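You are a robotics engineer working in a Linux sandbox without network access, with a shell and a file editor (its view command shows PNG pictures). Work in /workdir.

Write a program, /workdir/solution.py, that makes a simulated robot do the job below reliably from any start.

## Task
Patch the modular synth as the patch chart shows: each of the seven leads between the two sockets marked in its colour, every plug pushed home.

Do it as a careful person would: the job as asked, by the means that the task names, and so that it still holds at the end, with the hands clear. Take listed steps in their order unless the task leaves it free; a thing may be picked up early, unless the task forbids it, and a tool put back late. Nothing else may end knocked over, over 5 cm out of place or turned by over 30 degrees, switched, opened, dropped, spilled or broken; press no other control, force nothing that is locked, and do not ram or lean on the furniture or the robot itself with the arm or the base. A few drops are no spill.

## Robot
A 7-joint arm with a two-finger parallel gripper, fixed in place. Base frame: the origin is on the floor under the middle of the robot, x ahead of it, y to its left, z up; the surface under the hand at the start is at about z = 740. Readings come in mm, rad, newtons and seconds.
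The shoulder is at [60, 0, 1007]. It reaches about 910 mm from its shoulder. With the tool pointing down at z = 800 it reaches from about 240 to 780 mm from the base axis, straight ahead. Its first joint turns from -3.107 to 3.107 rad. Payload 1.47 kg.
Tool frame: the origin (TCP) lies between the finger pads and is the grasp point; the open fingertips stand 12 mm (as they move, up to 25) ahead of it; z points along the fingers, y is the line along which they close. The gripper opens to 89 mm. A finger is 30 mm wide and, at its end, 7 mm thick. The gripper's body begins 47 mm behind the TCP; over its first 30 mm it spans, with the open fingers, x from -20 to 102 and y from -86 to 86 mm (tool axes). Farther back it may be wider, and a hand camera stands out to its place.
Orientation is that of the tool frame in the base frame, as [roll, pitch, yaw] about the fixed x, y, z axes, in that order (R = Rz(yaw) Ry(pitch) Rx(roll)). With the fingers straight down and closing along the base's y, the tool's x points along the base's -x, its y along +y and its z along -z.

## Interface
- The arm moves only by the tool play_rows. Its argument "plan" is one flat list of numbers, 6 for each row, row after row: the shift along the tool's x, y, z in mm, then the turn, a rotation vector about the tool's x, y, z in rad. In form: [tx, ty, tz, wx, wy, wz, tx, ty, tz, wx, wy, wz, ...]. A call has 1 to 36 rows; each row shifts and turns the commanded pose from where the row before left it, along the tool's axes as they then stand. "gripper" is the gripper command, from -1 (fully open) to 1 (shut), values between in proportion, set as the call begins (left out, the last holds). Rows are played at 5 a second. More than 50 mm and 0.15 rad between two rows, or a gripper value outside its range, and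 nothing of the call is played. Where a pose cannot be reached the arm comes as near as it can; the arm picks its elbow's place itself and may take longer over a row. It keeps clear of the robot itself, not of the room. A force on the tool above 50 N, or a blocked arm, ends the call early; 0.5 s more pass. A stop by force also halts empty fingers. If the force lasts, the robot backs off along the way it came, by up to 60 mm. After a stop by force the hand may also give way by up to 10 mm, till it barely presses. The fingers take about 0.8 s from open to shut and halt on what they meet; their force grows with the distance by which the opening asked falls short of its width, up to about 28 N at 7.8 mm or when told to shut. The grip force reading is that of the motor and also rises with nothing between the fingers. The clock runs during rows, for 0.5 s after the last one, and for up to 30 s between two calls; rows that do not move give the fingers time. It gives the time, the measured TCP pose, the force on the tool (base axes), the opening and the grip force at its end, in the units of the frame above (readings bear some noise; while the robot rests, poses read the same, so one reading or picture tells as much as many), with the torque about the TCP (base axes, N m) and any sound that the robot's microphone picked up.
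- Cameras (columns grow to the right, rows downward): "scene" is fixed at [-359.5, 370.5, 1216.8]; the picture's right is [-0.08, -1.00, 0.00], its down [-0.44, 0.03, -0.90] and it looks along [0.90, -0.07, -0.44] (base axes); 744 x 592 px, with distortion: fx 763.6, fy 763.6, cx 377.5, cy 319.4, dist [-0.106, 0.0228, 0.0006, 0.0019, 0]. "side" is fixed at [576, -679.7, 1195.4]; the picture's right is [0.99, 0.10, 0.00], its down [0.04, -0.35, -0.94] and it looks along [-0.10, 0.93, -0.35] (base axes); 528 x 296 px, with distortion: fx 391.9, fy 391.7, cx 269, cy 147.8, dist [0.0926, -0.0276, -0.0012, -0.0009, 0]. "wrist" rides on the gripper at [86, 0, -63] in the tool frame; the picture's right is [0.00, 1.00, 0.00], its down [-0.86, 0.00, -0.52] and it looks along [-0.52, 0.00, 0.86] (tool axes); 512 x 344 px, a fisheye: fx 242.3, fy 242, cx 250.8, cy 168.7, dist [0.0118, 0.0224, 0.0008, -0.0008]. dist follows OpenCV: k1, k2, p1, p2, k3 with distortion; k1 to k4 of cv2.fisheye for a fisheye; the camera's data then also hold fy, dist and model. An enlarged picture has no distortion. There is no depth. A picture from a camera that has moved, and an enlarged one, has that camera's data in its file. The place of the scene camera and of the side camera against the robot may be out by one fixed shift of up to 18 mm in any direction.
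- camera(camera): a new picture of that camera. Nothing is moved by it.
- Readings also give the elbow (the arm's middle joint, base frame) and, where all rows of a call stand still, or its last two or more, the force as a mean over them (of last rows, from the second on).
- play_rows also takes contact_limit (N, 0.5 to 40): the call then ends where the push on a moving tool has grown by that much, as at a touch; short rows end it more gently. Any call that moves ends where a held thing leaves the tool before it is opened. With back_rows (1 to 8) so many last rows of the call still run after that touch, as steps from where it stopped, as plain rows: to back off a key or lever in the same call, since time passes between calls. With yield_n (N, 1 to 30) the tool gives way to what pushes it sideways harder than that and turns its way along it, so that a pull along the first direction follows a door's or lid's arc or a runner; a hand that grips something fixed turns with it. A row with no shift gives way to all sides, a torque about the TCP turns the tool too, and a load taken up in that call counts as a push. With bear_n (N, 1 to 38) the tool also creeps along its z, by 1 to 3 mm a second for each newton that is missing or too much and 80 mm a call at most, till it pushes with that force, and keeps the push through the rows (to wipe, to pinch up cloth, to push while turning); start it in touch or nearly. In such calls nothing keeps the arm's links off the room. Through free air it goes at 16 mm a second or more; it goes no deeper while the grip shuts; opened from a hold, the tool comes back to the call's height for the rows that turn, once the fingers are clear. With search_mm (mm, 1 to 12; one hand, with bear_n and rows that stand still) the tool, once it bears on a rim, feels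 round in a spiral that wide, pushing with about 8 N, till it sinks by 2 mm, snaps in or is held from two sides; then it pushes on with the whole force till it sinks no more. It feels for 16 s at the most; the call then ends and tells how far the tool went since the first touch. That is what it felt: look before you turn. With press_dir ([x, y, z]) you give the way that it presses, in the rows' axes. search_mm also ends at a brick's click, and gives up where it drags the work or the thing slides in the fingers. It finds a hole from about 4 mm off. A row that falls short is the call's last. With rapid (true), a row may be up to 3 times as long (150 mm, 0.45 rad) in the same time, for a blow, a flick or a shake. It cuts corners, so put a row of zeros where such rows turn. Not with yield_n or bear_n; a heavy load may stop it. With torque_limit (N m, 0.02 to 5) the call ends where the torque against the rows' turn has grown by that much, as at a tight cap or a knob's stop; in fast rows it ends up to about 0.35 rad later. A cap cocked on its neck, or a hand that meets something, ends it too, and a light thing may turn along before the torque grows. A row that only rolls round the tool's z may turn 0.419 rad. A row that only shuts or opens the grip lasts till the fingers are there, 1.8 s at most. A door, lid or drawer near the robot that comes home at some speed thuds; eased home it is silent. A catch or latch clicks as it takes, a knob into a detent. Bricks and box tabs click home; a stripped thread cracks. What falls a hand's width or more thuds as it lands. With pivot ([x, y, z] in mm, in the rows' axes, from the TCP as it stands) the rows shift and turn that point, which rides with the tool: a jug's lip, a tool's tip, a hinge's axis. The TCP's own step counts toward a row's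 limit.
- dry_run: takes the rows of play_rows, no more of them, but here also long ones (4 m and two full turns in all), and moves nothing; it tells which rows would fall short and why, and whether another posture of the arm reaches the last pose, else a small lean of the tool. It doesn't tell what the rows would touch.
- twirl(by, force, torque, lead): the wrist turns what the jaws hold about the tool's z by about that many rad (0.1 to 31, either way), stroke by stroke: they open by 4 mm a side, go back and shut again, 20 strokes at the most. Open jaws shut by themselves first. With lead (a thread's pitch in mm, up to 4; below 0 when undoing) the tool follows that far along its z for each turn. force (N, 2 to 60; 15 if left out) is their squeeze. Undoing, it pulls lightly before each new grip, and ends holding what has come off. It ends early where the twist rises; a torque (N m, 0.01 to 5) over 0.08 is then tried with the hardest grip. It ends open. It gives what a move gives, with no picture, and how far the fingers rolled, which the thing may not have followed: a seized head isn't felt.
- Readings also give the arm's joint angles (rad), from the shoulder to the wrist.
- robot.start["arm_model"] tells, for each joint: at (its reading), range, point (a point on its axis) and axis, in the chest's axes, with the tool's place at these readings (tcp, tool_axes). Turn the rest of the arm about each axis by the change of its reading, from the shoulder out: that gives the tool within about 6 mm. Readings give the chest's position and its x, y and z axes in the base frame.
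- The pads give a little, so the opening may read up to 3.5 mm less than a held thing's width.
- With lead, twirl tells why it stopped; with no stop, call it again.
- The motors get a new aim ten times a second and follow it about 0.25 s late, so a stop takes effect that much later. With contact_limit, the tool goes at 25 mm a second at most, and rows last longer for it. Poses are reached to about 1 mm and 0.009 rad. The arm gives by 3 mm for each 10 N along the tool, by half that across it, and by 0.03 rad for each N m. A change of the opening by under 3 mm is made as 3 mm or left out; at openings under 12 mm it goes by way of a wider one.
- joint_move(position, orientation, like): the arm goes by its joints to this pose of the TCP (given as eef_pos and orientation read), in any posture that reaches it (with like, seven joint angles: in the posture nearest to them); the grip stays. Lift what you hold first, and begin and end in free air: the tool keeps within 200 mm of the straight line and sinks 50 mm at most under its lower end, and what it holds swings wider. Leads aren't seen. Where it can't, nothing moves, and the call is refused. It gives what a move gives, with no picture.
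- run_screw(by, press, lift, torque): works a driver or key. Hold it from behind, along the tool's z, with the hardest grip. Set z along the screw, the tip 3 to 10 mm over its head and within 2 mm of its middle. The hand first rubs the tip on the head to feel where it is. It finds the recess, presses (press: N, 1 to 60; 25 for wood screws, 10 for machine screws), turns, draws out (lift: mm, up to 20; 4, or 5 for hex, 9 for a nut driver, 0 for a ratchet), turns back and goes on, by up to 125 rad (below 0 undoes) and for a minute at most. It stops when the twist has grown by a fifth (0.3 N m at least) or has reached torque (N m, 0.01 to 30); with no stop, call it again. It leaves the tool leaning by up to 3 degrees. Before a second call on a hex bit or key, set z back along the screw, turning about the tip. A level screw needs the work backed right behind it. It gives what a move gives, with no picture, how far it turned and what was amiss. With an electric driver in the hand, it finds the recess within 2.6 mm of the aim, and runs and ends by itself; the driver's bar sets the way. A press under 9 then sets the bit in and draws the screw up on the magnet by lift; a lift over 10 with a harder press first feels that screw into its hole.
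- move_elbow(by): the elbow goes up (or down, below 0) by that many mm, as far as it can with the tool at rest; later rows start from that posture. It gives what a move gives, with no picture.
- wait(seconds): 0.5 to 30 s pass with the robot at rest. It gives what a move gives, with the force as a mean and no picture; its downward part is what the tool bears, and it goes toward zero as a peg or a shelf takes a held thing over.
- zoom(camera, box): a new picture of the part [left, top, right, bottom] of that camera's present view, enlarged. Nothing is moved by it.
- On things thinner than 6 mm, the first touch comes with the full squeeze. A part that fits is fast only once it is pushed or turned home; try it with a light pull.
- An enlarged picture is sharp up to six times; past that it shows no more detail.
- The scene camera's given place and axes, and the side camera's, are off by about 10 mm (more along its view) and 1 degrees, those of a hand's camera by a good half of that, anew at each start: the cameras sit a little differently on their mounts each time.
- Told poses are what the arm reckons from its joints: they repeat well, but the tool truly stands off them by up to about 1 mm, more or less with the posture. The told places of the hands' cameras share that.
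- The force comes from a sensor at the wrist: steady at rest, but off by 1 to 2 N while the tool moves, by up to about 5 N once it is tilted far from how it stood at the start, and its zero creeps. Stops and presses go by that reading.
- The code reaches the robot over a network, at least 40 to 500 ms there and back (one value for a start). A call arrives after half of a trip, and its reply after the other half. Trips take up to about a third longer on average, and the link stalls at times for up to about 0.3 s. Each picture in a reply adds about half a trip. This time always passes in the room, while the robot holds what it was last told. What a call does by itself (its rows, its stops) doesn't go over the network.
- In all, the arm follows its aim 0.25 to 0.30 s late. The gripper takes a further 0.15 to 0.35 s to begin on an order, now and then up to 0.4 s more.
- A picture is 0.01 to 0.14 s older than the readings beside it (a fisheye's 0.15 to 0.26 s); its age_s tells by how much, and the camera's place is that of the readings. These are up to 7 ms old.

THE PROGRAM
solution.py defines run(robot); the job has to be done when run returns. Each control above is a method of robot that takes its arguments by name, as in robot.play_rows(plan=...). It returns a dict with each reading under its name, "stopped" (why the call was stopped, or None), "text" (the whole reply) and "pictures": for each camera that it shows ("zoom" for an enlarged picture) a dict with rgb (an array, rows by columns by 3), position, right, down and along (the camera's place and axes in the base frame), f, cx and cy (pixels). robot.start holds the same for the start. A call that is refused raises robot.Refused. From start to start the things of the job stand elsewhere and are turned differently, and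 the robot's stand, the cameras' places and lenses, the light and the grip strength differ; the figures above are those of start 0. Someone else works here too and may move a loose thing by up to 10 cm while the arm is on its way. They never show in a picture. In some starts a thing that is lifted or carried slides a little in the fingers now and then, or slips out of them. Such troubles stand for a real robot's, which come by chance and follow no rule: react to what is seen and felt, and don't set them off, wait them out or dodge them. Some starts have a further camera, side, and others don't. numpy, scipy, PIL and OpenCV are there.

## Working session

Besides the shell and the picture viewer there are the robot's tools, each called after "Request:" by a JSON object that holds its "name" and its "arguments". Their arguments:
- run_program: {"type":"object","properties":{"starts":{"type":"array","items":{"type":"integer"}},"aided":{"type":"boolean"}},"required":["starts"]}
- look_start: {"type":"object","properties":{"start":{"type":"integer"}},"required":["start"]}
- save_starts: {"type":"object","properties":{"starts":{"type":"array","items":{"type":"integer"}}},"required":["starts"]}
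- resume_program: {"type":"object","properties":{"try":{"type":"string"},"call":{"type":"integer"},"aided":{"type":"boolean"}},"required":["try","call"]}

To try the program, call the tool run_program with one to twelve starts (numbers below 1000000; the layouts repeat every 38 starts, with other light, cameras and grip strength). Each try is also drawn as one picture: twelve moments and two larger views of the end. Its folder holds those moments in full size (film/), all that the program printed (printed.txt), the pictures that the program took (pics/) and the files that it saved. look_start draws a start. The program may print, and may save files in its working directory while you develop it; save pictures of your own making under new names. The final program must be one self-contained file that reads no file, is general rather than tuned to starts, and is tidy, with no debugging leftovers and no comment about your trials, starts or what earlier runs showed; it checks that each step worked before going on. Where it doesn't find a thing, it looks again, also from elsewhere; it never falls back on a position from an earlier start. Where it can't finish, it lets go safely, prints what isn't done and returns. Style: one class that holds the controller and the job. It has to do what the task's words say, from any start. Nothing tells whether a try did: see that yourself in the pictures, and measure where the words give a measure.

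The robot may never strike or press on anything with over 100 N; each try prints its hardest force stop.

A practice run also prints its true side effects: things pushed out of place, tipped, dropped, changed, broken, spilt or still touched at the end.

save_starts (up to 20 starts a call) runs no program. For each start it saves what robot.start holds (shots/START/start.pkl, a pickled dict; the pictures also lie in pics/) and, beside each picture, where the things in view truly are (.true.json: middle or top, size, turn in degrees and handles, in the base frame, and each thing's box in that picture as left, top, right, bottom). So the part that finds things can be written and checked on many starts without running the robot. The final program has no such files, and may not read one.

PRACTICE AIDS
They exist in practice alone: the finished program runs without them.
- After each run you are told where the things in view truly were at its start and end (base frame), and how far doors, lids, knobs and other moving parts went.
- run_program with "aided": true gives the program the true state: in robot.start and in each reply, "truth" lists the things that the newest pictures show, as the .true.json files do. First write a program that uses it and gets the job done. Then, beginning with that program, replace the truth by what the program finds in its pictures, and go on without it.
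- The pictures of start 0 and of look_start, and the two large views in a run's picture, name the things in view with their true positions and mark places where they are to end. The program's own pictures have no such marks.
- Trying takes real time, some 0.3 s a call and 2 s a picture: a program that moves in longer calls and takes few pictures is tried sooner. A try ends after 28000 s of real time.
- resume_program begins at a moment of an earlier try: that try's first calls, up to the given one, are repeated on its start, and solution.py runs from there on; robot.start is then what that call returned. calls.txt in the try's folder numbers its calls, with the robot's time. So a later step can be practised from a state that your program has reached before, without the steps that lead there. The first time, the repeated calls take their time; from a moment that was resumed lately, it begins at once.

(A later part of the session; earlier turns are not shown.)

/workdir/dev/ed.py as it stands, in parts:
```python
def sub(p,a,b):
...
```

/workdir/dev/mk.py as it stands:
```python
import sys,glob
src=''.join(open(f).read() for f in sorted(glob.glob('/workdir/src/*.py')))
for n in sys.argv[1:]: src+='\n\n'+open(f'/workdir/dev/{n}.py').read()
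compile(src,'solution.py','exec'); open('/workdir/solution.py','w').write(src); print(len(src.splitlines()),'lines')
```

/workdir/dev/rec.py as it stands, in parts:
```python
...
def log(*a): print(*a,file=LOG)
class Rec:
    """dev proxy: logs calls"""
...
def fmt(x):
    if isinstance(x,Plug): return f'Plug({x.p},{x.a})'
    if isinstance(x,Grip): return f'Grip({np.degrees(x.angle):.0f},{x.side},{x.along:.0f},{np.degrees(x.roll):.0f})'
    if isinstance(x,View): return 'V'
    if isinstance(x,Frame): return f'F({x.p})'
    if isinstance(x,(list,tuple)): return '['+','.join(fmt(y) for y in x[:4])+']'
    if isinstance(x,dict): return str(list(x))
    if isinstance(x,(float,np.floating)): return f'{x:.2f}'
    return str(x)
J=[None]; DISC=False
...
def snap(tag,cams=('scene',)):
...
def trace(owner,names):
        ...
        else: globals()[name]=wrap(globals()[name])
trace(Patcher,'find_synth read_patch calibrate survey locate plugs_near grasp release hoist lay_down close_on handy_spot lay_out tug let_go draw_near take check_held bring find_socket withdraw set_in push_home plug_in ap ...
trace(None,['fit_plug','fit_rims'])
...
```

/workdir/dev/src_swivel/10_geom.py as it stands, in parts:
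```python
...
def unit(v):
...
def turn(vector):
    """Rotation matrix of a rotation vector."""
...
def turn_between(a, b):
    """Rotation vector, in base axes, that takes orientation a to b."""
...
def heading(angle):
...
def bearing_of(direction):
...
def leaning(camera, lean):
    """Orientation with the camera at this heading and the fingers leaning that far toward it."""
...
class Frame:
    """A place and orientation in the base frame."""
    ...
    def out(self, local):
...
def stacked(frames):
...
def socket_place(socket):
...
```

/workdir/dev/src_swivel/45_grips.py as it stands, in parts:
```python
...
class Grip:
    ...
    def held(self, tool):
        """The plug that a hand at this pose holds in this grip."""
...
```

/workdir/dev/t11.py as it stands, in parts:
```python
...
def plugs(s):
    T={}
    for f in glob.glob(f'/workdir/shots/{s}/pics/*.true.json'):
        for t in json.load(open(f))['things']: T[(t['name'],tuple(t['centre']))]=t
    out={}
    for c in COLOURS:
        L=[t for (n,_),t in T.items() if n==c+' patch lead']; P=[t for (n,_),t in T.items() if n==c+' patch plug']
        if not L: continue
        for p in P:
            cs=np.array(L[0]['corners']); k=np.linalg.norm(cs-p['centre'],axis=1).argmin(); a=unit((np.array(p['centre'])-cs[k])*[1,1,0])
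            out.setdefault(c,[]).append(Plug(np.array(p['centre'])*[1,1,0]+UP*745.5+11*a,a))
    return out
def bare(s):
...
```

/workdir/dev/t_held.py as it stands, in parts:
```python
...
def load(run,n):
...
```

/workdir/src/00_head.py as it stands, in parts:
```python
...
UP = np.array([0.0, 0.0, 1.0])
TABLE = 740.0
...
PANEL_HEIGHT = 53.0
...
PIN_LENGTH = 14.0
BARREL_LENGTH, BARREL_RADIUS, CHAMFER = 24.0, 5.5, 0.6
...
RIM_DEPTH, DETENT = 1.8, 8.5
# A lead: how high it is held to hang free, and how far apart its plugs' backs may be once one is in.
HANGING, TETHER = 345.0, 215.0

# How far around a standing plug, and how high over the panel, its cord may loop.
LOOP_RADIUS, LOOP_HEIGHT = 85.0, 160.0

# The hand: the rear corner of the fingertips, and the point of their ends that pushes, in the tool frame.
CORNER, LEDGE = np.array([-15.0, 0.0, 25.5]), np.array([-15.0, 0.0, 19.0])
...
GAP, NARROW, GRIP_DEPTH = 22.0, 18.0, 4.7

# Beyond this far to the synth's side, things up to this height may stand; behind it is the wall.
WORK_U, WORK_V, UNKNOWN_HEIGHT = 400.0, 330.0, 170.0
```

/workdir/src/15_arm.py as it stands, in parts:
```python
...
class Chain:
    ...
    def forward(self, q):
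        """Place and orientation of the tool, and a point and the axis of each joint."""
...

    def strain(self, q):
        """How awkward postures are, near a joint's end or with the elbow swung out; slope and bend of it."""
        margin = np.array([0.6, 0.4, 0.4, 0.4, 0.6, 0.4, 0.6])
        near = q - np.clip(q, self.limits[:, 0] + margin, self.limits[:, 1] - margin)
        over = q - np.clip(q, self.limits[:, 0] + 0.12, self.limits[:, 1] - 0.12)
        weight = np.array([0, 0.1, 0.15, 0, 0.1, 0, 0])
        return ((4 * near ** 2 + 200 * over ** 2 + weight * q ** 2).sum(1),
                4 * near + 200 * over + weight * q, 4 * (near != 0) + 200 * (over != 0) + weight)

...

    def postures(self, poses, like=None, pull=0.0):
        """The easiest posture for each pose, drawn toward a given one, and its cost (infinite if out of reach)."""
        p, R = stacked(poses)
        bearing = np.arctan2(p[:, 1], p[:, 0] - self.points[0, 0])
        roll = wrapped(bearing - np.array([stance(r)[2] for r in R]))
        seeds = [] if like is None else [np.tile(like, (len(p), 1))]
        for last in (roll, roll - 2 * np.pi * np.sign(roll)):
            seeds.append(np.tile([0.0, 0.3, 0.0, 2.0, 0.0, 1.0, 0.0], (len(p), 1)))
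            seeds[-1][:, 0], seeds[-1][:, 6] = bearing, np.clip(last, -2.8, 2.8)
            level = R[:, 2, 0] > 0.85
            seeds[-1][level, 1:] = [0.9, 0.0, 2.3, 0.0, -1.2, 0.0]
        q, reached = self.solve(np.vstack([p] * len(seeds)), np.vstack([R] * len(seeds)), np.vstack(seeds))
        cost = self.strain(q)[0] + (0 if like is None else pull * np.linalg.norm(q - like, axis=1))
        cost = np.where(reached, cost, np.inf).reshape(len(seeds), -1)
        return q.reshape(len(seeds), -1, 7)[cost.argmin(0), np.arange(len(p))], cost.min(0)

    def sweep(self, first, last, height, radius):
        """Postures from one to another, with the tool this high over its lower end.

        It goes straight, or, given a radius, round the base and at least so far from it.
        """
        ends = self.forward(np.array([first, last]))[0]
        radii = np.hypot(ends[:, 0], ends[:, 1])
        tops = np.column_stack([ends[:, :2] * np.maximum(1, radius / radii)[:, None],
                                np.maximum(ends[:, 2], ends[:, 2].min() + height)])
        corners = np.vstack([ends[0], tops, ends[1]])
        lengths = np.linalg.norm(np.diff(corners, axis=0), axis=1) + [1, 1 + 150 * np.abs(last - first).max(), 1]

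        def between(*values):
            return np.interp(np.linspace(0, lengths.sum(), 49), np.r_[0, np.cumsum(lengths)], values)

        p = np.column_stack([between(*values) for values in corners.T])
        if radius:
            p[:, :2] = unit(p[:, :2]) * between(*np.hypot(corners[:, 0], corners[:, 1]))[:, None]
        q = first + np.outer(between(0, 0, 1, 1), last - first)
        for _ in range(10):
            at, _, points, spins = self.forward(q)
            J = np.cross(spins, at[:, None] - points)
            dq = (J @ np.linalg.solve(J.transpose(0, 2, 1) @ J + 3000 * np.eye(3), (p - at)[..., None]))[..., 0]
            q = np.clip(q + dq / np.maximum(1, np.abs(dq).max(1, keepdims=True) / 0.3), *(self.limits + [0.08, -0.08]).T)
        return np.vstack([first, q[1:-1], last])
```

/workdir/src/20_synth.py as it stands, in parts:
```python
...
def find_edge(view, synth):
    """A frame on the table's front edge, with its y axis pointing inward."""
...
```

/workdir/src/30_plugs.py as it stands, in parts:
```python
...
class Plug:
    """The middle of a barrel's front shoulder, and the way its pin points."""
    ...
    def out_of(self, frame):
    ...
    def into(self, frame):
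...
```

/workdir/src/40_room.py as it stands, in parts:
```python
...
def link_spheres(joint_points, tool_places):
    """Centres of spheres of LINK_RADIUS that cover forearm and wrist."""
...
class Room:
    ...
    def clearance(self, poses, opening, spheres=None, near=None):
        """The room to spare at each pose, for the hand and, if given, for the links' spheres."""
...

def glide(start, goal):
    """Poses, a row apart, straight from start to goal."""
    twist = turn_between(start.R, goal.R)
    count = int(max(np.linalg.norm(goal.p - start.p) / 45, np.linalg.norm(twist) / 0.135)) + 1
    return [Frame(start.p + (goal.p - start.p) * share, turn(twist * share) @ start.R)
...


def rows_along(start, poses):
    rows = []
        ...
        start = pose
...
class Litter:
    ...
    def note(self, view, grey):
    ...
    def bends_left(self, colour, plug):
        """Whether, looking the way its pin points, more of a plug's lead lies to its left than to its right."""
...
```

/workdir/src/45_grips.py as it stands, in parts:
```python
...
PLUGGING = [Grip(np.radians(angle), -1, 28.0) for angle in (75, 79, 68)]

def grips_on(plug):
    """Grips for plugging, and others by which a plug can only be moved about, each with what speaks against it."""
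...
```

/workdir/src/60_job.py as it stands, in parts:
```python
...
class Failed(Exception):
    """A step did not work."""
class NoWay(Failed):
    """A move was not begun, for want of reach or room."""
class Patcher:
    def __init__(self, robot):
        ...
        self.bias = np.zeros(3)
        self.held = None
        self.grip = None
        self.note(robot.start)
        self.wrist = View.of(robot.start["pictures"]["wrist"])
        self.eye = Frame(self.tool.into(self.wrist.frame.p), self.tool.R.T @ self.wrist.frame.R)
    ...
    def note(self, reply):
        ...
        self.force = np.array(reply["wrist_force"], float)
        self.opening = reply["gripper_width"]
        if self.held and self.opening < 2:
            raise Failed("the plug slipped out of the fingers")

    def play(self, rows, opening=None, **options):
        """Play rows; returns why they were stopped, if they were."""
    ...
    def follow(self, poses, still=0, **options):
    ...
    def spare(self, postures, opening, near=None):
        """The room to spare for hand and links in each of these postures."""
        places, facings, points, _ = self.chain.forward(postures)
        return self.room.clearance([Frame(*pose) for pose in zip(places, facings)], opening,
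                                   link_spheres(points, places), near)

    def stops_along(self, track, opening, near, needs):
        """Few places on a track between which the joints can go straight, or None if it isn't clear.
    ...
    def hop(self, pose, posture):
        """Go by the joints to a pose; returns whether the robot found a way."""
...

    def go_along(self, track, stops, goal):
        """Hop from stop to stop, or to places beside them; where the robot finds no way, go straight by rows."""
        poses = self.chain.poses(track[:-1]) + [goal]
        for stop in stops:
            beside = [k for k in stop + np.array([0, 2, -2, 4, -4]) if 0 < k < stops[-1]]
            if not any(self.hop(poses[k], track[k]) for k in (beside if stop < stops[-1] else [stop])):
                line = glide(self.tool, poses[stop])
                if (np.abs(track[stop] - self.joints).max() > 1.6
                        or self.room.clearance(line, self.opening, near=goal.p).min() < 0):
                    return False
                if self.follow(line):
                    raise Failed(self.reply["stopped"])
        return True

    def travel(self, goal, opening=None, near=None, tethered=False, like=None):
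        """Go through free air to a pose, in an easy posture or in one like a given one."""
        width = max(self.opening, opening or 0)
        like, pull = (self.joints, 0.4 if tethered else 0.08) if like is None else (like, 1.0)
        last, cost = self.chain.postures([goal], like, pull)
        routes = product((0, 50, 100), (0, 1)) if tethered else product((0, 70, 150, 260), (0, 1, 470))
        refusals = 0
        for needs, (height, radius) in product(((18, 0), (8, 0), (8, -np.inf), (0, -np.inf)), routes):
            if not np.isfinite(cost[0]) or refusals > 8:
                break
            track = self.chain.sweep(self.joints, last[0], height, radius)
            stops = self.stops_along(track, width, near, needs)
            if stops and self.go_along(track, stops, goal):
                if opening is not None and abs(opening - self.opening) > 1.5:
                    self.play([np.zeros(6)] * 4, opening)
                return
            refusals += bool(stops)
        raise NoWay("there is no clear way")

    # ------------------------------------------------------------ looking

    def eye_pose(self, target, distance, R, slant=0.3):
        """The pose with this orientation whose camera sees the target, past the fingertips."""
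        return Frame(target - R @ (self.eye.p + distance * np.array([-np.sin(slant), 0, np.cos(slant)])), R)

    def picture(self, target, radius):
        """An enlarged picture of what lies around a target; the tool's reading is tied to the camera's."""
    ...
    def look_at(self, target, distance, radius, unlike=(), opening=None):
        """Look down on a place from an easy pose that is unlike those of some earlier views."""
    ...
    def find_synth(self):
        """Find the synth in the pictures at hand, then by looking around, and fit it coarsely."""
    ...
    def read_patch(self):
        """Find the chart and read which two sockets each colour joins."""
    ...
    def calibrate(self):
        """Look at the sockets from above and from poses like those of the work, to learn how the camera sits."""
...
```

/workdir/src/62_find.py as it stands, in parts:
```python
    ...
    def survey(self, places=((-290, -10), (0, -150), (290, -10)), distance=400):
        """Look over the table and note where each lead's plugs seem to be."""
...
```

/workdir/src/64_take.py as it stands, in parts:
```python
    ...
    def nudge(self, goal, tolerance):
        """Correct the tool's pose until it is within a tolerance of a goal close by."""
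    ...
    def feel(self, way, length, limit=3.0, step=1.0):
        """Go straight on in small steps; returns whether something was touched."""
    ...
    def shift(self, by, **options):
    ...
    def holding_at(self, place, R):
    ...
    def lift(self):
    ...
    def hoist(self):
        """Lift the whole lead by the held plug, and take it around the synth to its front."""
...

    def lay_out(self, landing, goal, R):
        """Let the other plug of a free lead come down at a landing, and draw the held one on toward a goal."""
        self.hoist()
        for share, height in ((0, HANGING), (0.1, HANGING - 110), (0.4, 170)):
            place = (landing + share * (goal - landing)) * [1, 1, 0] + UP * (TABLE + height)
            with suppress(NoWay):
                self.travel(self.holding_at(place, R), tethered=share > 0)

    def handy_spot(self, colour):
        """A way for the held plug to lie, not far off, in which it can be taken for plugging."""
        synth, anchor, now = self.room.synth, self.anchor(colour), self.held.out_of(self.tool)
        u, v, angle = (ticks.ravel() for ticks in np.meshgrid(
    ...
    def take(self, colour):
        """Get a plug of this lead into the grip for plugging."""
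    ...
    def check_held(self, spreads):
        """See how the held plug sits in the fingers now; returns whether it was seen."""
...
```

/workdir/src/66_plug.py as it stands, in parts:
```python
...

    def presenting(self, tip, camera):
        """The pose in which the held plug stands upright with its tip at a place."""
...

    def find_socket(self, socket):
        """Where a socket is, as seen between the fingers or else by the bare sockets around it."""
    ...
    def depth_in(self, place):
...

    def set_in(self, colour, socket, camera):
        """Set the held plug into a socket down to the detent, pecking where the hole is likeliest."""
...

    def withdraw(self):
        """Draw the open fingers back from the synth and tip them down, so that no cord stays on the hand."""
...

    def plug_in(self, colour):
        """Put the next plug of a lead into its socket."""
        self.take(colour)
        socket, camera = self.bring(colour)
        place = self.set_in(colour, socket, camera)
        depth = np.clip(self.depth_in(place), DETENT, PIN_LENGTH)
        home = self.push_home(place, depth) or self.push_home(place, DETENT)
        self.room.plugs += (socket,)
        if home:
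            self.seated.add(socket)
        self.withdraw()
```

```bash
cd /workdir/dev && cp -r ../src src_031 && python3 - <<'EOF'
from ed import *
sub('src/00_head.py','''# Beyond this far''','''# The mast on the robot's stand, from the shoulder; and how near to its axis the upper arm may come.
MAST, MAST_ROOM = np.array([-180.0, 150.0, 0.0]), 105.0

# Beyond this far''')
between('src/15_arm.py','    def strain(self, q):','    def postures(self','''    def from_mast(self, points, spins):
        """The upper arm's room to spare from the mast, and its slope with the joints."""
        shoulder, arm = points[:, 1], (points[:, 2] + points[:, 3]) / 2 - points[:, 1]
        share = np.clip(arm @ MAST / (1 + (arm[:, :2] ** 2).sum(1)), 0, 1)[:, None]
        off = (share * arm - MAST) * [1, 1, 0]
        slope = np.cross(spins, (shoulder + share * arm)[:, None] - points) @ unit(off)[..., None]
        return np.linalg.norm(off, axis=1) - MAST_ROOM, slope[..., 0] * (np.arange(7) < 3)

    def strain(self, q, joints=None):
        """How awkward postures are, near a joint's end or the mast or with the elbow swung out; slope and bend of it."""
        margin = np.array([0.6, 0.4, 0.4, 0.4, 0.6, 0.4, 0.6])
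        near = q - np.clip(q, self.limits[:, 0] + margin, self.limits[:, 1] - margin)
        over = q - np.clip(q, self.limits[:, 0] + 0.12, self.limits[:, 1] - 0.12)
        weight = np.array([0, 0.1, 0.15, 0, 0.1, 0, 0])
        room, slope = self.from_mast(*(joints or self.forward(q)[2:]))
        close = np.minimum(room / 20 - 1.5, 0)[:, None]
        slope = slope / 20 * (close < 0)
        bend = 4 * (near != 0) + 200 * (over != 0) + weight
        return ((4 * near ** 2 + 200 * over ** 2 + weight * q ** 2).sum(1) + close[:, 0] ** 2,
                4 * near + 200 * over + weight * q + close * slope,
                bend[:, None] * np.eye(7) + slope[:, None] * slope[..., None])

    def solve(self, p, R, q, steps=40):
        """Easy postures near q that put the tool at these poses, and whether they do."""
        for step in range(steps + 1):
            at, facing, points, spins = self.forward(q)
            error = np.hstack([(p - at) / 300,
                               Rotation.from_matrix(R @ facing.transpose(0, 2, 1)).as_rotvec()])
            if step == steps:
                return q, np.linalg.norm(error, axis=1) < 0.004
            J = np.concatenate([np.cross(spins, at[:, None] - points) / 300, spins], 2)
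            _, slope, bend = self.strain(q, (points, spins))
            damping = bend + (0.6 if step < steps - 2 else 6.0) * np.eye(7)
            dq = np.linalg.solve(2e4 * J @ J.transpose(0, 2, 1) + damping,
                                 2e4 * J @ error[..., None] - slope[..., None])[..., 0]
            q = q + dq / np.maximum(1, np.abs(dq).max(1, keepdims=True) / 0.4)

''')
sub('src/60_job.py','''        places, facings, points, _ = self.chain.forward(postures)
        return self.room.clearance([Frame(*pose) for pose in zip(places, facings)], opening,
                                   link_spheres(points, places), near)''','''        places, facings, points, spins = self.chain.forward(postures)
        return np.minimum(self.room.clearance([Frame(*pose) for pose in zip(places, facings)], opening,
                                              link_spheres(points, places), near),
                          self.chain.from_mast(points, spins)[0] + 18)''')
EOF
cat > t18.py <<'EOF'
from t11 import *
j=bare(12); ch=j.chain
for q5 in (0,.5,1,1.57,2,2.5,-.5,-1,-1.57):
    q=np.array([[0,0,0,3.0,q5,0,0.]]); p,R,pts,_=ch.forward(q); print(q5,round(np.linalg.norm(p[0]-pts[0,1])),end='; ')
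print()
for s in range(28):
    j=bare(s); print(s,j.room.synth.into(j.chain.points[0]).round()[:2],end=' ')
print()
for s in map(int,sys.argv[1:]):
  j=bare(s); ch=j.chain; sy=j.room.synth; j.grip=PLUGGING[0]; j.held=Plug(np.array([-13.5,0,28.5]),unit([-.97,0,.25]))
  for sock in ((1,0),(1,4),(0,2),(0,4),(0,6),(0,9)):
    place=sy.out(socket_place(sock)); print('start',s,sock)
    for side in (-40,-25,0,25,40):
        cam=bearing_of(sy.R[:,1])+np.radians(side); fin=j.presenting(place-UP*4,cam); qf,cf=ch.postures([fin]); row=f'  {side:+3} fin {cf[0]:4.1f} sp{j.spare(qf,NARROW)[0]:4.0f} |'
        for back in (110,60,0):
            A=j.holding_at(place-back*heading(cam)+UP*85,leaning(cam,np.radians(-15))); qa,ca=ch.postures([A])
            B=j.presenting(place-min(back,60)*heading(cam)+UP*45,cam); qb,cb=ch.postures([B],qf[0],1.0)
            tr=ch.sweep(qa[0],qb[0],0,0); p=ch.forward(tr)[0]; dev=np.linalg.norm(np.cross(p-A.p,unit(B.p-A.p)),axis=1).max()
            row+=f' b{back} {ca[0]:3.1f}/{cb[0]:3.1f} dev{dev:3.0f} sp{j.spare(tr,11).min():4.0f}'
            q=qa; m=0; sp=99
            for pose in glide(A,B)+glide(B,fin):
                q,ok=ch.solve(pose.p[None],pose.R[None],q,12); m=max(m,ch.strain(q)[0][0] if ok[0] else 99); sp=min(sp,j.spare(q,11)[0])
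            row+=f' cont{m:4.1f} sp{sp:4.0f} q6{q[0,5]:+.1f} |'
        print(row)
EOF
python3 t18.py 12
```

```text
0 394; 0.5 390; 1 378; 1.57 359; 2 344; 2.5 329; -0.5 390; -1 378; -1.57 359; 
0 [-204. -448.] 1 [-152. -598.] 2 [-156. -402.] 3 [-160. -435.] 4 [-163. -467.] 5 [-160. -390.] 6 [ -88. -555.] 7 [ -74. -534.] 8 [-173. -420.] 9 [ -34. -441.] 10 [   7. -559.] 11 [-174. -366.] 12 [-117. -342.] 13 [ -11. -506.] 14 [-114. -367.] 15 [ -46. -484.] 16 [ -18. -484.] 17 [-161. -515.] 18 [  -4. -477.] 19 [ -98. -519.] 20 [-169. -452.] 21 [  -7. -436.] 22 [-102. -513.] 23 [ -72. -444.] 24 [ -35. -445.] 25 [-187. -525.] 26 [-198. -434.] 27 [  -1. -524.] 
start 12 (1, 0)
  -40 fin  0.3 sp   9 | b110 0.0/0.8 dev 77 sp -26 cont 1.5 sp -16 q6+1.2 | b60 0.0/0.8 dev 28 sp -26 cont 1.5 sp -16 q6+1.2 | b0 0.0/0.6 dev  0 sp  11 cont 1.5 sp   9 q6+1.3 |
  -25 fin  0.3 sp   9 | b110 0.0/0.9 dev186 sp -12 cont 1.6 sp -14 q6+2.0 | b60 0.0/0.9 dev 63 sp -10 cont 1.5 sp -13 q6+2.1 | b0 0.0/0.6 dev  0 sp   1 cont 1.5 sp   9 q6+2.0 |
   +0 fin  0.9 sp -18 | b110 0.0/14.2 dev199 sp -76 cont99.0 sp -72 q6+1.4 | b60 0.0/14.2 dev238 sp -71 cont99.0 sp -72 q6+1.4 | b0 0.0/4.5 dev 29 sp -16 cont 6.4 sp -19 q6-1.5 |
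  +25 fin  0.5 sp -19 | b110 0.0/3.1 dev147 sp -78 cont99.0 sp -44 q6-0.6 | b60 0.0/3.1 dev202 sp -41 cont99.0 sp -28 q6+1.5 | b0 0.0/1.4 dev 14 sp -11 cont 3.7 sp  -2 q6+1.5 |
  +40 fin  0.3 sp   3 | b110 0.0/0.8 dev183 sp -78 cont 1.5 sp -16 q6+2.1 | b60 0.0/0.8 dev 56 sp -22 cont 1.4 sp -12 q6+2.1 | b0 0.0/0.6 dev  0 sp   3 cont 1.4 sp   3 q6+2.1 |
start 12 (1, 4)
  -40 fin  0.3 sp   3 | b110 0.0/1.1 dev178 sp -19 cont 5.2 sp -28 q6+1.8 | b60 0.0/1.1 dev 44 sp  -8 cont 4.2 sp -25 q6+1.8 | b0 0.0/0.7 dev  0 sp   5 cont 1.8 sp   3 q6+1.8 |
  -25 fin  0.7 sp -11 | b110 0.0/9.7 dev192 sp -68 cont99.0 sp -61 q6+1.4 | b60 0.0/9.7 dev131 sp -68 cont99.0 sp -61 q6+1.4 | b0 0.0/2.6 dev 15 sp -11 cont 4.9 sp -12 q6-1.3 |
   +0 fin  0.5 sp -12 | b110 0.0/4.5 dev165 sp -84 cont99.0 sp -24 q6+0.3 | b60 0.0/4.5 dev 97 sp -81 cont 2.5 sp -24 q6+0.3 | b0 0.0/1.6 dev 10 sp  -9 cont 7.3 sp -19 q6-1.2 |
  +25 fin  0.3 sp   9 | b110 0.0/0.8 dev 72 sp -69 cont 1.4 sp   9 q6+1.6 | b60 0.0/0.8 dev 21 sp -24 cont 1.4 sp   9 q6+1.6 | b0 0.0/0.5 dev  0 sp  20 cont 1.4 sp   9 q6+1.7 |
  +40 fin  0.4 sp   3 | b110 0.0/0.9 dev 10 sp -20 cont 0.7 sp   3 q6+0.6 | b60 0.0/0.9 dev  0 sp  -7 cont 0.7 sp   3 q6+0.6 | b0 0.0/0.6 dev  0 sp  28 cont 0.9 sp   3 q6+1.0 |
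start 12 (0, 2)
  -40 fin  0.3 sp   9 | b110 0.0/1.0 dev218 sp -62 cont 1.8 sp  -8 q6+2.3 | b60 0.0/1.0 dev368 sp -70 cont 2.1 sp -15 q6+2.3 | b0 0.0/0.7 dev 38 sp -12 cont 1.8 sp -12 q6+2.0 |
  -25 fin  0.6 sp -53 | b110 0.0/3.0 dev285 sp -51 cont99.0 sp -71 q6+1.6 | b60 0.0/3.0 dev342 sp -37 cont99.0 sp -68 q6+1.6 | b0 0.0/3.1 dev 60 sp -42 cont10.2 sp -39 q6+1.6 |
   +0 fin  2.5 sp -52 | b110 0.0/inf dev196 sp -88 cont99.0 sp -78 q6+0.1 | b60 0.0/inf dev389 sp -91 cont99.0 sp -77 q6+0.1 | b0 0.0/11.9 dev 96 sp -78 cont 7.2 sp -70 q6+0.1 |
  +25 fin  0.4 sp   8 | b110 0.0/1.1 dev171 sp -40 cont99.0 sp -26 q6+1.9 | b60 0.0/1.1 dev368 sp -75 cont99.0 sp -26 q6+1.9 | b0 0.0/0.8 dev 39 sp -33 cont 3.1 sp -22 q6+1.9 |
  +40 fin  0.4 sp   9 | b110 0.0/0.9 dev185 sp -48 cont 0.8 sp   1 q6+0.4 | b60 0.0/0.9 dev337 sp -77 cont 1.1 sp  -3 q6+0.5 | b0 0.0/0.6 dev 34 sp -16 cont 1.1 sp   8 q6+0.5 |
start 12 (0, 4)
  -40 fin  0.5 sp -27 | b110 0.0/2.1 dev295 sp -81 cont99.0 sp -60 q6+1.6 | b60 0.0/2.1 dev319 sp -39 cont99.0 sp -53 q6+1.6 | b0 0.0/1.3 dev 31 sp -15 cont 5.2 sp -24 q6+1.6 |
  -25 fin  1.5 sp -36 | b110 0.0/16.1 dev205 sp-104 cont99.0 sp -91 q6-0.8 | b60 0.0/16.1 dev381 sp-105 cont99.0 sp -80 q6-0.8 | b0 0.0/8.0 dev 42 sp -36 cont16.3 sp -55 q6+1.4 |
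   +0 fin  0.6 sp -47 | b110 0.0/5.4 dev138 sp -68 cont99.0 sp -89 q6+0.9 | b60 0.0/5.4 dev394 sp -76 cont99.0 sp -46 q6+0.1 | b0 0.0/3.2 dev 35 sp -41 cont 2.1 sp -27 q6+0.1 |
  +25 fin  0.3 sp   9 | b110 0.0/0.9 dev177 sp -38 cont 1.1 sp   9 q6+0.3 | b60 0.0/0.9 dev256 sp -81 cont 1.0 sp   8 q6+0.3 | b0 0.0/0.6 dev 16 sp -14 cont 2.8 sp  10 q6+1.3 |
  +40 fin  0.4 sp   9 | b110 0.0/1.0 dev146 sp -74 cont 0.7 sp   9 q6+0.7 | b60 0.0/1.0 dev 66 sp -71 cont 0.7 sp   9 q6+0.7 | b0 0.0/0.7 dev  7 sp -12 cont 0.8 sp   9 q6+0.7 |
start 12 (0, 6)
  -40 fin  0.6 sp -20 | b110 0.0/8.4 dev176 sp -80 cont99.0 sp -66 q6+1.4 | b60 0.0/8.4 dev215 sp -80 cont99.0 sp -66 q6+1.4 | b0 0.0/2.8 dev 19 sp -24 cont 6.3 sp -18 q6+1.4 |
  -25 fin  1.1 sp -18 | b110 0.0/16.6 dev220 sp -73 cont99.0 sp -74 q6+0.3 | b60 0.0/16.6 dev216 sp -79 cont99.0 sp -74 q6+0.3 | b0 0.0/5.3 dev 39 sp -18 cont99.0 sp -11 q6-1.6 |
   +0 fin  0.3 sp   9 | b110 0.0/1.0 dev190 sp -60 cont99.0 sp -22 q6-0.6 | b60 0.0/1.0 dev 74 sp -69 cont99.0 sp -22 q6-0.6 | b0 0.0/0.7 dev  3 sp  -1 cont 1.8 sp   9 q6+1.6 |
  +25 fin  0.4 sp   9 | b110 0.0/0.9 dev 41 sp -27 cont 1.0 sp   9 q6+1.0 | b60 0.0/0.9 dev 14 sp -15 cont 1.0 sp   9 q6+1.0 | b0 0.0/0.6 dev  0 sp  15 cont 1.1 sp   9 q6+1.2 |
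  +40 fin  0.5 sp   9 | b110 0.0/1.0 dev  0 sp  -7 cont 0.3 sp   9 q6+0.9 | b60 0.0/1.0 dev  0 sp  -1 cont 0.3 sp   9 q6+0.9 | b0 0.0/0.7 dev  0 sp  20 cont 0.4 sp   9 q6+0.9 |
start 12 (0, 9)
  -40 fin  0.9 sp   9 | b110 0.0/6.5 dev130 sp -16 cont99.0 sp -28 q6+1.2 | b60 0.0/6.5 dev 41 sp -16 cont99.0 sp -15 q6-1.5 | b0 0.0/2.2 dev  0 sp  10 cont 1.8 sp   7 q6-1.5 |
  -25 fin  0.3 sp   9 | b110 0.0/1.4 dev 63 sp -12 cont 3.7 sp  -8 q6+1.5 | b60 0.0/1.4 dev 13 sp -10 cont 3.7 sp  -3 q6+1.5 | b0 0.0/0.8 dev  0 sp  13 cont 1.1 sp   9 q6-1.2 |
   +0 fin  0.3 sp   9 | b110 0.0/0.7 dev  0 sp   9 cont 1.2 sp   9 q6+1.4 | b60 0.0/0.7 dev  0 sp  26 cont 1.2 sp   9 q6+1.4 | b0 0.0/0.5 dev  0 sp  35 cont 1.2 sp   9 q6+1.4 |
  +25 fin  0.5 sp   9 | b110 0.0/0.9 dev  0 sp  20 cont 0.3 sp   9 q6+0.8 | b60 0.0/0.9 dev  0 sp  20 cont 0.3 sp   9 q6+0.8 | b0 0.0/0.7 dev  0 sp  47 cont 0.3 sp   9 q6+0.8 |
  +40 fin  0.7 sp -17 | b110 0.0/1.3 dev  0 sp -64 cont 0.2 sp -16 q6+1.2 | b60 0.0/1.3 dev  0 sp -64 cont 0.2 sp -16 q6+1.2 | b0 0.0/0.9 dev  0 sp -20 cont 0.2 sp   9 q6+1.2 |
```

```bash
cd /workdir/dev && python3 - <<'EOF'
from ed import *
sub('src/15_arm.py','''    def sweep(self, first, last, height, radius):''','''    def trace(self, q, paths):
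        """Tracks of postures, beginning with q, that follow paths of as many poses each; and whether they do."""
        tracks, follows = [q], True
        for poses in zip(*paths):
            q, reached = self.solve(*stacked(poses), q, 8)
            follows = follows & reached & (np.abs(q - tracks[-1]).max(1) < 0.7)
            tracks.append(q)
        return np.stack(tracks, 1), follows

    def sweep(self, first, last, height, radius):''')
between('src/40_room.py','def glide(','def rows_along','''def glide(start, goal, count=None):
    """Poses straight from start to goal, so many or a row apart."""
    twist = turn_between(start.R, goal.R)
    count = count or int(max(np.linalg.norm(goal.p - start.p) / 45, np.linalg.norm(twist) / 0.135)) + 1
    return [Frame(start.p + (goal.p - start.p) * share, turn(twist * share) @ start.R)
            for share in np.arange(1, count + 1) / count]


''')
between('src/60_job.py','    def go_along(','    # ------------------------------------------------------------ looking','''    def go_along(self, track, stops, goal):
        """Hop from stop to stop, in shorter hops where the robot finds no way; returns whether it got there."""
        poses, at = self.chain.poses(track[:-1]) + [goal], 0
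        while stops:
            if not self.hop(poses[stops[0]], track[stops[0]]):
                if stops[0] - at > 3:
                    stops = [(at + stops[0]) // 2] + stops
                    continue
                if not self.held:
                    return False
                if self.follow(glide(self.tool, poses[stops[0]])):
                    raise Failed(self.reply["stopped"])
            at, *stops = stops
        return True

    def tracks_to(self, goal, tethered, like):
        """Tracks from here to a pose, the likeliest first."""
        like, pull = (self.joints, 0.4 if tethered else 0.08) if like is None else (like, 1.0)
        last, cost = self.chain.postures([goal], like, pull)
        if np.isfinite(cost[0]):
            for height, radius in product((0, 50, 100), (0, 1)) if tethered else product((0, 70, 150, 260), (0, 1, 470)):
                yield self.chain.sweep(self.joints, last[0], height, radius)
                if height == radius == 0:
                    tracks, follows = self.chain.trace(self.joints[None], [glide(self.tool, goal, 24)])
                    if follows[0] and self.chain.strain(tracks[0, -1:])[0] < cost + 0.5:
                        yield tracks[0]

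    def travel(self, goal, opening=None, near=None, tethered=False, like=None):
        """Go through free air to a pose, in an easy posture or in one like a given one."""
        width, tried = max(self.opening, opening or 0), []
        for needs in ((18, 0), (8, 0), (8, -np.inf), (0, -np.inf)):
            for k, track in enumerate(self.tracks_to(goal, tethered, like)):
                stops = None if k in tried else self.stops_along(track, width, near, needs)
                if stops and self.go_along(track, stops, goal):
                    if opening is not None and abs(opening - self.opening) > 1.5:
                        self.play([np.zeros(6)] * 4, opening)
                    return
                if stops:
                    tried.append(k)
                    break
        raise NoWay("there is no clear way")

''')
sub('src/60_job.py','''        self.held = None
        self.grip = None
''','''        self.held = None
        self.grip = None
        self.heard = ""
''')
sub('src/60_job.py','''        self.opening = reply["gripper_width"]
''','''        self.opening = reply["gripper_width"]
        self.heard += reply.get("heard", "")
''')
sub('src/45_grips.py','''def grips_on(plug):''','''AS_TAKEN = Plug(np.array([-13.5, 0.0, 28.5]), np.array([-np.sin(PLUGGING[0].angle), 0.0, np.cos(PLUGGING[0].angle)]))


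def presenting(held, tip, camera):
    """The hand's pose, at this heading, in which a held plug stands upright with its tip at a place."""
    R = leaning(camera, np.arccos(held.a[2]))
    R = turn(np.cross(R @ held.a, -UP)) @ R
    return Frame(tip - R @ held.tip, R)


def carrying(held, middle, camera):
    """The hand's pose, at this heading, in which a held plug lies level about a place."""
    R = leaning(camera, np.arccos(held.a[2]) - np.pi / 2)
    return Frame(middle - R @ held.middle, R)


def pushing(shoulder, camera):
    """The hand's pose with the fingers' lower edges just behind the barrel of a standing plug."""
    R = leaning(camera, PLUGGING[0].angle)
    return Frame(shoulder + UP * (BARREL_LENGTH + 4) - R @ LEDGE, R)


def grips_on(plug):''')
EOF
grep -n "heard" ../runs/031_start0/log.txt | head -3; grep -o "snap.*" ../runs/031_start0/log.txt | sort | uniq -c; grep -h -o -E "\] (snap|pop|thud|click)[a-z, ]*" ../runs/03*/log.txt | sort | uniq -c
```

```text
     14 snap  
      1 ] pop, thud  
     68 ] snap  
```

```bash
cd /workdir/dev && python3 - <<'EOF'
from ed import *
between('src/66_plug.py','    def presenting(self','    def find_socket(','''    def stand_ups(self, held, place, camera, back):
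        """Tracks that stand a level plug up, beginning so far before a socket's place; each with its cost."""
        level = carrying(held, place - back * heading(camera) + UP * 85, camera)
        raised, *onward = [presenting(held, place - min(back, ahead) * heading(camera) + UP * height, camera)
                           for ahead, height in ((60, 48), (0, 22), (0, 4 - DETENT))]
        (first, last), costs = self.chain.postures([level, raised])
        traced, follows = self.chain.trace(first[None], [glide(level, raised, 24)])
        for track, works in ((self.chain.sweep(first, last, 0, 0), np.isfinite(costs[1])), (traced[0], follows[0])):
            rest, arrives = self.chain.trace(track[-1:], [onward])
            aside = np.cross(self.chain.forward(track)[0] - level.p, unit(raised.p - level.p))
            if np.isfinite(costs[0]) and works and arrives[0] and np.linalg.norm(aside, axis=1).max() < 20:
                tight = np.maximum(0, 3 - self.spare(np.vstack([track[::2], rest[0]]), NARROW).min())
                yield 0.3 * self.chain.strain(track)[0].max() + self.chain.strain(rest[0])[0].max() + tight, track

    def entry(self, held, socket, favoured):
        """The best way into a socket, turned about so far to the side: its cost, the hand's heading and its track."""
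        place, ahead = self.room.synth.out(socket_place(socket)), bearing_of(self.room.synth.R[:, 1])
        options = []
        for side in np.radians(np.arange(-50, 51, 10)):
            room = self.room.clearance([presenting(held, place - UP * (DETENT - 4), ahead + side)], NARROW)[0]
            cost = abs(side - favoured) + max(0, 6 - room) / 10 + self.doubt * self.random.random()
            options += [(cost + extra, ahead + side, back) for back, extra in ((120, 0), (70, 0.4), (20, 1.2)) if room > -2]
        best = 12, None, None
        for cost, camera, back in sorted(options):
            if cost < best[0] - 0.4:
                for strain, track in self.stand_ups(held, place, camera, back):
                    if cost + strain < best[0]:
                        best = cost + strain, camera, track
        return best

    def next_socket(self, colour, way):
        """The lead's next socket; its first plug goes where its cord then bends, this way, toward the other."""
        return min(set(self.patch[colour]) - set(self.room.plugs), key=lambda end: (way * end[1], -end[0]))

    def bring(self, colour):
        """Take the held plug to above its socket; returns the socket and the hand's heading there."""
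        synth, anchor = self.room.synth, self.anchor(colour)
        way = 1 if self.litter.bends_left(colour, self.held.out_of(self.tool)) else -1
        socket = self.next_socket(colour, way)
        self.lift()
        self.check_held((2.0, 1.0, 0.12))
        _, camera, track = self.entry(self.held, socket, -way * ASKEW if anchor is None else 0.0)
        if track is None:
            raise NoWay("there is no room for the hand at the socket")
        level, raised = self.chain.poses(track[[0, -1]])
        if anchor is None:
            landing = synth.out([socket_place(socket)[0] + LANDING[0] * way, LANDING[1], -PANEL_HEIGHT])
            landing += self.room.edge.R[:, 1] * max(0, 35 - self.room.edge.into(landing)[1])
            self.lay_out(landing, synth.out(socket_place(socket)), level.R)
            self.hints[colour] = [(3 * landing + synth.out(socket_place(socket))) / 4]
        else:
            self.shift(UP * max(0, TABLE + 130 - self.tool.p[2]) + 30 * unit(anchor - self.tool.p))
        self.travel(level, tethered=True, like=track[0])
        self.go_along(track, self.stops_along(track, self.opening, None, (-5, -np.inf)) or [len(track) - 1], raised)
        self.nudge(presenting(self.held, synth.out(socket_place(socket)) + UP * 22, camera), 3.0)
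        return socket, camera

''')
between('src/66_plug.py','    def set_in(','    def withdraw(','''    def hover(self, tip, camera, tolerance):
        """Stand the held plug upright with its tip at a place close by."""
        pose = presenting(self.held, tip, camera)
        if not 0.9 < np.arccos(self.held.a[2]) < 1.5 or self.room.clearance([pose], self.opening)[0] < -3:
            raise Failed("the plug has turned in the fingers")
        self.nudge(pose, tolerance)

    def set_in(self, colour, socket, camera):
        """Set the held plug into a socket down to the detent, pecking where the hole is likeliest."""
        self.check_held((1.5, 0.7, 0.08))
        self.hover(self.room.synth.out(socket_place(socket)) + UP * 11, camera, 2.0)
        place = self.find_socket(socket)
        self.check_held((1.0, 0.7, 0.08))
        along, across = np.meshgrid(np.arange(-5, 5.1, 0.25), np.arange(-3, 3.1, 0.25))
        holes = place + along[..., None] * heading(camera) + across[..., None] * heading(camera + np.pi / 2)
        belief = (1 + (along / 1.3) ** 2 + (across / 1.0) ** 2) ** -2
        for _ in range(10):
            best = np.unravel_index(cv2.GaussianBlur(belief, (0, 0), 2.5).argmax(), belief.shape)
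            self.hover(holes[best] + UP * 2.5, camera, 0.4)
            self.feel(-UP, 8)
            self.feel(-UP, DETENT + 3 - self.depth_in(place), 8)
            self.check_held((0.7, 0.7, 0.05))
            if self.depth_in(place) > DETENT - 3:
                return place
            sight = unit(self.held.tip - self.eye.p)
            slide = np.clip(self.depth_in(place) - RIM_DEPTH, -4, 4) / (self.tool.R @ sight)[2]
            self.held = Plug(self.held.p + slide * sight, self.held.a)
            missed = np.linalg.norm((holes - self.tool.out(self.held.tip))[..., :2], axis=-1)
            belief *= 1 - 0.9 * np.exp(-missed ** 4)
            self.shift(UP * 5)
        raise Failed(f"the {colour} plug did not find its socket")

    def push_home(self, socket, place, camera):
        """Take a standing plug behind its barrel and push until it is down; returns whether it is."""
        self.held = None
        for height in PIN_LENGTH - DETENT + np.array([0, 3, 6]):
            self.play([np.zeros(6)] * 3, opening=NARROW)
            self.nudge(pushing(place + UP * height, camera), 0.8)
            self.play([np.zeros(6)] * 2, opening=0)
            if self.opening < 9:
                break
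        if self.opening < 2.5:
            self.forget(socket)
            raise Failed("the plug did not stay in its socket")
        rock = np.r_[heading(camera) @ self.tool.R, 0, 0, 0]
        self.heard = ""
        for force, rocks in ((14, 0), (22, 0), (30, 0), (38, 0), (38, 1)):
            rows = np.outer([1, 1, -1, -1, -1, -1, 1, 1] if rocks else [0] * 6, 1.3 * rock)
            self.play(rows, bear_n=force, yield_n=6, press_dir=(-UP @ self.tool.R).tolist())
            down = self.tool.out(LEDGE)[2] < place[2] + BARREL_LENGTH + 2
            if down or "snap" in self.heard:
                break
        home = "snap" in self.heard or (down and 5 < self.opening < 8.5)
        self.shift(UP * 0.2 * max(0, self.force[2]))
        self.play([np.zeros(6)] * 3, opening=NARROW)
        return home

    def forget(self, socket):
        """Note that a socket is bare again."""
        self.room.plugs = tuple(other for other in self.room.plugs if other != socket)
        self.seated.discard(socket)

''')
between('src/66_plug.py','    def plug_in(',None,'''    def plug_in(self, colour):
        """Put the next plug of a lead into its socket."""
        self.take(colour)
        socket, camera = self.bring(colour)
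        place = self.set_in(colour, socket, camera)
        self.room.plugs += (socket,)
        if self.push_home(socket, place, camera) or self.push_home(socket, place, camera):
            self.seated.add(socket)
        self.withdraw()
''')
sub('src/00_head.py','''HANGING, TETHER = 345.0, 215.0
''','''HANGING, TETHER = 345.0, 215.0

# Where a lead's second plug is landed (from the first one's socket, and v), and how far the hand is turned toward it.
LANDING, ASKEW = (90.0, -190.0), 0.45
''')
between('src/64_take.py','    def lay_out(','    def handy_spot(','''    def lay_out(self, landing, goal, R):
        """Let the other plug of a free lead come down at a landing, and draw the held one on toward a goal."""
        self.hoist()
        for share, height, pause in DESCENT:
            place = (landing + share * (goal - landing)) * [1, 1, 0] + UP * (TABLE + height)
            with suppress(NoWay):
                self.travel(self.holding_at(place, R), tethered=share > 0)
            if pause:
                self.note(self.robot.wait(seconds=pause))

''')
sub('src/00_head.py','''LANDING, ASKEW = (90.0, -190.0), 0.45
''','''LANDING, ASKEW = (90.0, -190.0), 0.45
DESCENT = (0, HANGING, 2), (0.1, HANGING - 110, 0), (0.4, 170, 0)
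''')
sub('dev/rec.py',"plug_in approach_to sight_synth","plug_in entry sight_synth")
sub('dev/rec.py',"    if isinstance(x,dict): return str(list(x))\n","    if isinstance(x,dict): return str(list(x))\n    if isinstance(x,np.ndarray) and x.ndim>1: return f'{x[0].round(1)}..{x[-1].round(1)}' if x.shape[1]==7 else 'M'\n")
EOF
cat > t19.py <<'EOF'
from t11 import *
import time
patch={'purple':[(1,0),(1,5)],'red':[(1,1),(1,2)],'yellow':[(0,1),(1,4)],'green':[(0,4),(1,7)],'blue':[(0,2),(0,5)],'orange':[(0,6),(0,7)],'white':[(0,8),(0,9)]}
for s in map(int,sys.argv[1:]):
    j=bare(s); j.patch=patch; j.doubt=0; j.random=np.random.default_rng(0); ahead=bearing_of(j.room.synth.R[:,1]); t0=time.time(); print('start',s)
    def d(r,sock):
        if r[2] is None: return 'NONE'
        A=j.chain.poses(r[2][:1])[0].out(AS_TAKEN.middle); back=np.linalg.norm((A-j.room.synth.out(socket_place(sock)))[:2])
        return f'{"fb"[sock[0]]}{sock[1]} {r[0]:3.1f} {np.degrees(r[1]-ahead):+3.0f} b{back:3.0f} {"T" if len(r[2])==25 else "S"}'
    for c in patch:
        base=j.room.plugs; row=f'  {c:7}'
        for way in (1,-1):
            j.room.plugs=base; a=j.next_socket(c,way); row+=d(j.entry(AS_TAKEN,a,-way*ASKEW),a); j.room.plugs+=(a,); b=j.next_socket(c,way); row+=' > '+d(j.entry(AS_TAKEN,b,0),b)+'  | '; j.room.plugs+=(b,)
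        print(row)
    print(time.time()-t0)
EOF
python3 t19.py 12 14 & python3 t19.py 2 1 > out/o2.txt; wait; cat out/o2.txt
```

```text
start 12
  purple b0 3.0 -40 b 20 T > b5 1.6 +40 b120 T  | b5 1.2 +40 b120 T > b0 3.5 -40 b 20 T  | 
  red    NONE > b2 2.7 +40 b120 T  | b2 2.3 +40 b120 T > NONE  | 
  yellow f1 3.0 +40 b120 T > b4 5.4 +30 b120 T  | b4 4.9 +30 b120 T > f1 2.6 +40 b120 T  | 
  green  f4 1.8 +50 b120 T > b7 1.1 +20 b120 S  | b7 0.7 +30 b120 S > f4 1.4 +50 b120 T  | 
  blue   f2 5.6 +50 b120 T > f5 1.2 +50 b120 T  | f5 0.8 +50 b120 T > f2 5.1 +50 b120 T  | 
  orange f6 1.6 +40 b120 T > f7 1.0 +40 b120 T  | f7 0.6 +40 b120 T > f6 2.8 +20 b120 T  | 
  white  f8 1.4 +30 b120 T > f9 0.5  +0 b120 S  | f9 0.4 +30 b120 T > f8 1.3 +10 b 70 S  | 
41.44025778770447
start 14
  purple b0 1.6 -30 b 20 S > b5 1.5 +30 b 70 S  | b5 1.1 +30 b 70 S > b0 2.1 -20 b 20 S  | 
  red    b1 2.8 +30 b 20 S > b2 2.2 +30 b 20 S  | b2 1.8 +30 b 20 S > b1 4.7 -20 b 20 S  | 
  yellow f1 2.8 +50 b120 T > b4 2.0 +10 b 20 S  | b4 2.1 +10 b 20 S > f1 2.4 +50 b120 T  | 
  green  f4 1.8 +50 b120 T > b7 0.6 +10 b120 S  | b7 0.6 +20 b120 S > f4 1.4 +50 b120 T  | 
  blue   f2 4.8 +30 b120 T > f5 1.2 +50 b120 T  | f5 0.8 +50 b120 T > f2 4.3 +30 b120 T  | 
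  orange f6 1.6 +40 b120 T > f7 1.1 +40 b120 T  | f7 0.6 +40 b120 T > f6 2.0 +10 b 20 S  | 
  white  f8 1.1 +10 b120 S > f9 0.4  +0 b120 S  | f9 0.4 +30 b120 T > f8 0.8 +10 b120 S  | 
37.003700494766235
start 2
  purple b0 0.9 -30 b 70 S > b5 0.5 +10 b120 S  | b5 0.5 +20 b120 S > b0 1.3 -30 b 70 S  | 
  red    b1 1.8 +30 b 70 S > b2 1.2 +20 b 70 S  | b2 0.9 +30 b 70 S > b1 2.1 +10 b 20 S  | 
  yellow f1 1.8 -40 b 20 S > b4 1.0  +0 b 70 S  | b4 1.1 +10 b 70 S > f1 1.9 +50 b120 T  | 
  green  f4 1.7 +50 b120 T > b7 0.3  +0 b120 S  | b7 0.5 +30 b120 T > f4 1.2 +50 b120 T  | 
  blue   f2 2.5 +20 b 20 S > f5 1.1 +30 b120 S  | f5 0.6 +30 b120 S > f2 2.0 +20 b 20 S  | 
  orange f6 1.2 +10 b120 S > f7 0.3  +0 b120 S  | f7 0.5 +30 b120 T > f6 0.7  +0 b 70 S  | 
  white  f8 0.7 -10 b120 S > f9 0.3  +0 b120 S  | f9 0.4 +30 b120 T > f8 0.3  +0 b120 S  | 
21.596632719039917
start 1
  purple b0 0.3 -30 b120 S > b5 0.1  +0 b120 S  | b5 0.5 +30 b120 S > b0 0.1  +0 b120 S  | 
  red    b1 0.5 -10 b120 S > b2 0.1  +0 b120 S  | b2 0.4 +30 b120 S > b1 0.1  +0 b120 S  | 
  yellow f1 0.3 -30 b120 S > b4 0.1  +0 b120 S  | b4 0.6 +10 b120 S > f1 0.2  +0 b120 S  | 
  green  f4 0.2 -30 b120 S > b7 0.2  +0 b120 S  | b7 0.5 +30 b120 T > f4 0.1  +0 b120 S  | 
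  blue   f2 0.6 -10 b120 S > f5 0.1  +0 b120 S  | f5 0.5 +30 b120 S > f2 0.2  +0 b120 S  | 
  orange f6 0.5 -10 b120 S > f7 0.2  +0 b120 S  | f7 0.5 +20 b120 S > f6 0.1  +0 b120 S  | 
  white  f8 0.5 -10 b120 S > f9 0.2  +0 b120 S  | f9 0.4 +30 b120 T > f8 0.2  +0 b120 S  | 
3.293912410736084
```

```bash
cd /workdir && cat > dev/e14.py <<'EOF'
def run(robot):
    global LANDING, ASKEW, DESCENT
    j=Patcher(Rec(robot)); J[0]=j; J.append(robot.start); out=open('trials.txt','w',buffering=1)
    try:
        j.find_synth(); j.patch=j.read_patch(); j.calibrate()
        front=j.look_at(j.room.synth.out([0,-170,-PANEL_HEIGHT]),400,290); j.room.edge=find_edge(front,j.room.synth); j.survey()
        colour='yellow'; j.take(colour); sy=j.room.synth
        way=1 if j.litter.bends_left(colour,j.held.out_of(j.tool)) else -1
        j.litter.bends_left=lambda *a: way>0
        old=((0,HANGING,0),(0.1,HANGING-110,0),(0.4,170,0)); calm=((0,HANGING,3),)+old[1:]
        arc=((0,HANGING,2),(0,318,1),(0.35,285,0),(0.6,215,0))
        sets=[('old',(120,-190),0,old),('calm',(120,-190),0,calm),('arc',(120,-190),0,arc),('arc-skew',(90,-190),0.45,arc),('calm-skew',(90,-190),.45,calm),('arc-anti',(120,-190),-.45,arc)]
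        for sock in ((1,4),(0,5)):
            j.next_socket=lambda *a: sock
            for name,LANDING,ASKEW,DESCENT in sets:
                try:
                    j.travel(j.holding_at(sy.out([-230,-130,HANGING-PANEL_HEIGHT]),leaning(bearing_of(sy.R[:,1])+0.8,0)))
                    lift=j.lift; j.lift=lambda: None
                    _,camera=j.bring(colour); place=sy.out(socket_place(sock))
                    j.nudge(presenting(j.held,place+UP*3,camera),2); j.note(j.robot.wait(seconds=1)); snap(name)
                    X=[sy.into(t['centre']) for t in j.robot.truth['things' ] if t['name']==colour+' patch plug'] if isinstance(j.robot.truth,dict) else [sy.into(t['centre']) for t in j.robot.truth if t['name']==colour+' patch plug']
                    X=[x for x in X if np.linalg.norm(x-socket_place(sock))>45]
                    print(sock,name,'way',way,'side',round(np.degrees(camera-bearing_of(sy.R[:,1]))),[((x-[socket_place(sock)[0],0,-53])*[way,1,1]).round() for x in X],j.robot.n,file=out)
                    j.shift(UP*45-60*heading(camera))
                except NoWay as e: print(sock,name,e,file=out)
    except Exception as e: print(repr(e)); log(traceback.format_exc())
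EOF
python3 dev/mk.py rec e14; python3 - <<'EOF'
import json,glob
print(json.load(open(glob.glob('/workdir/shots/0/pics/*scene.true.json')[0]))['things'][:3])
EOF
```

```text
1934 lines
[{'name': 'red patch lead', 'centre': [283.0, 505.0, 742.0], 'corners': [[315.0, 436.0, 745.0], [348.0, 466.0, 745.0], [256.0, 556.0, 742.0], [233.0, 532.0, 742.0]], 'top_z': 745.0, 'box': [146, 428, 275, 506]}, {'name': 'red patch plug', 'centre': [331.0, 419.0, 745.0], 'size': [10.0, 10.0, 50.0], 'yaw': -135.0, 'tilt': 90, 'foot_top_z': [740.0, 750.0], 'box': [272, 426, 309, 449]}, {'name': 'red patch plug', 'centre': [364.0, 448.0, 745.0], 'size': [10.0, 10.0, 50.0], 'yaw': -135.0, 'tilt': 90, 'foot_top_z': [740.0, 750.0], 'box': [246, 410, 283, 432]}]
```

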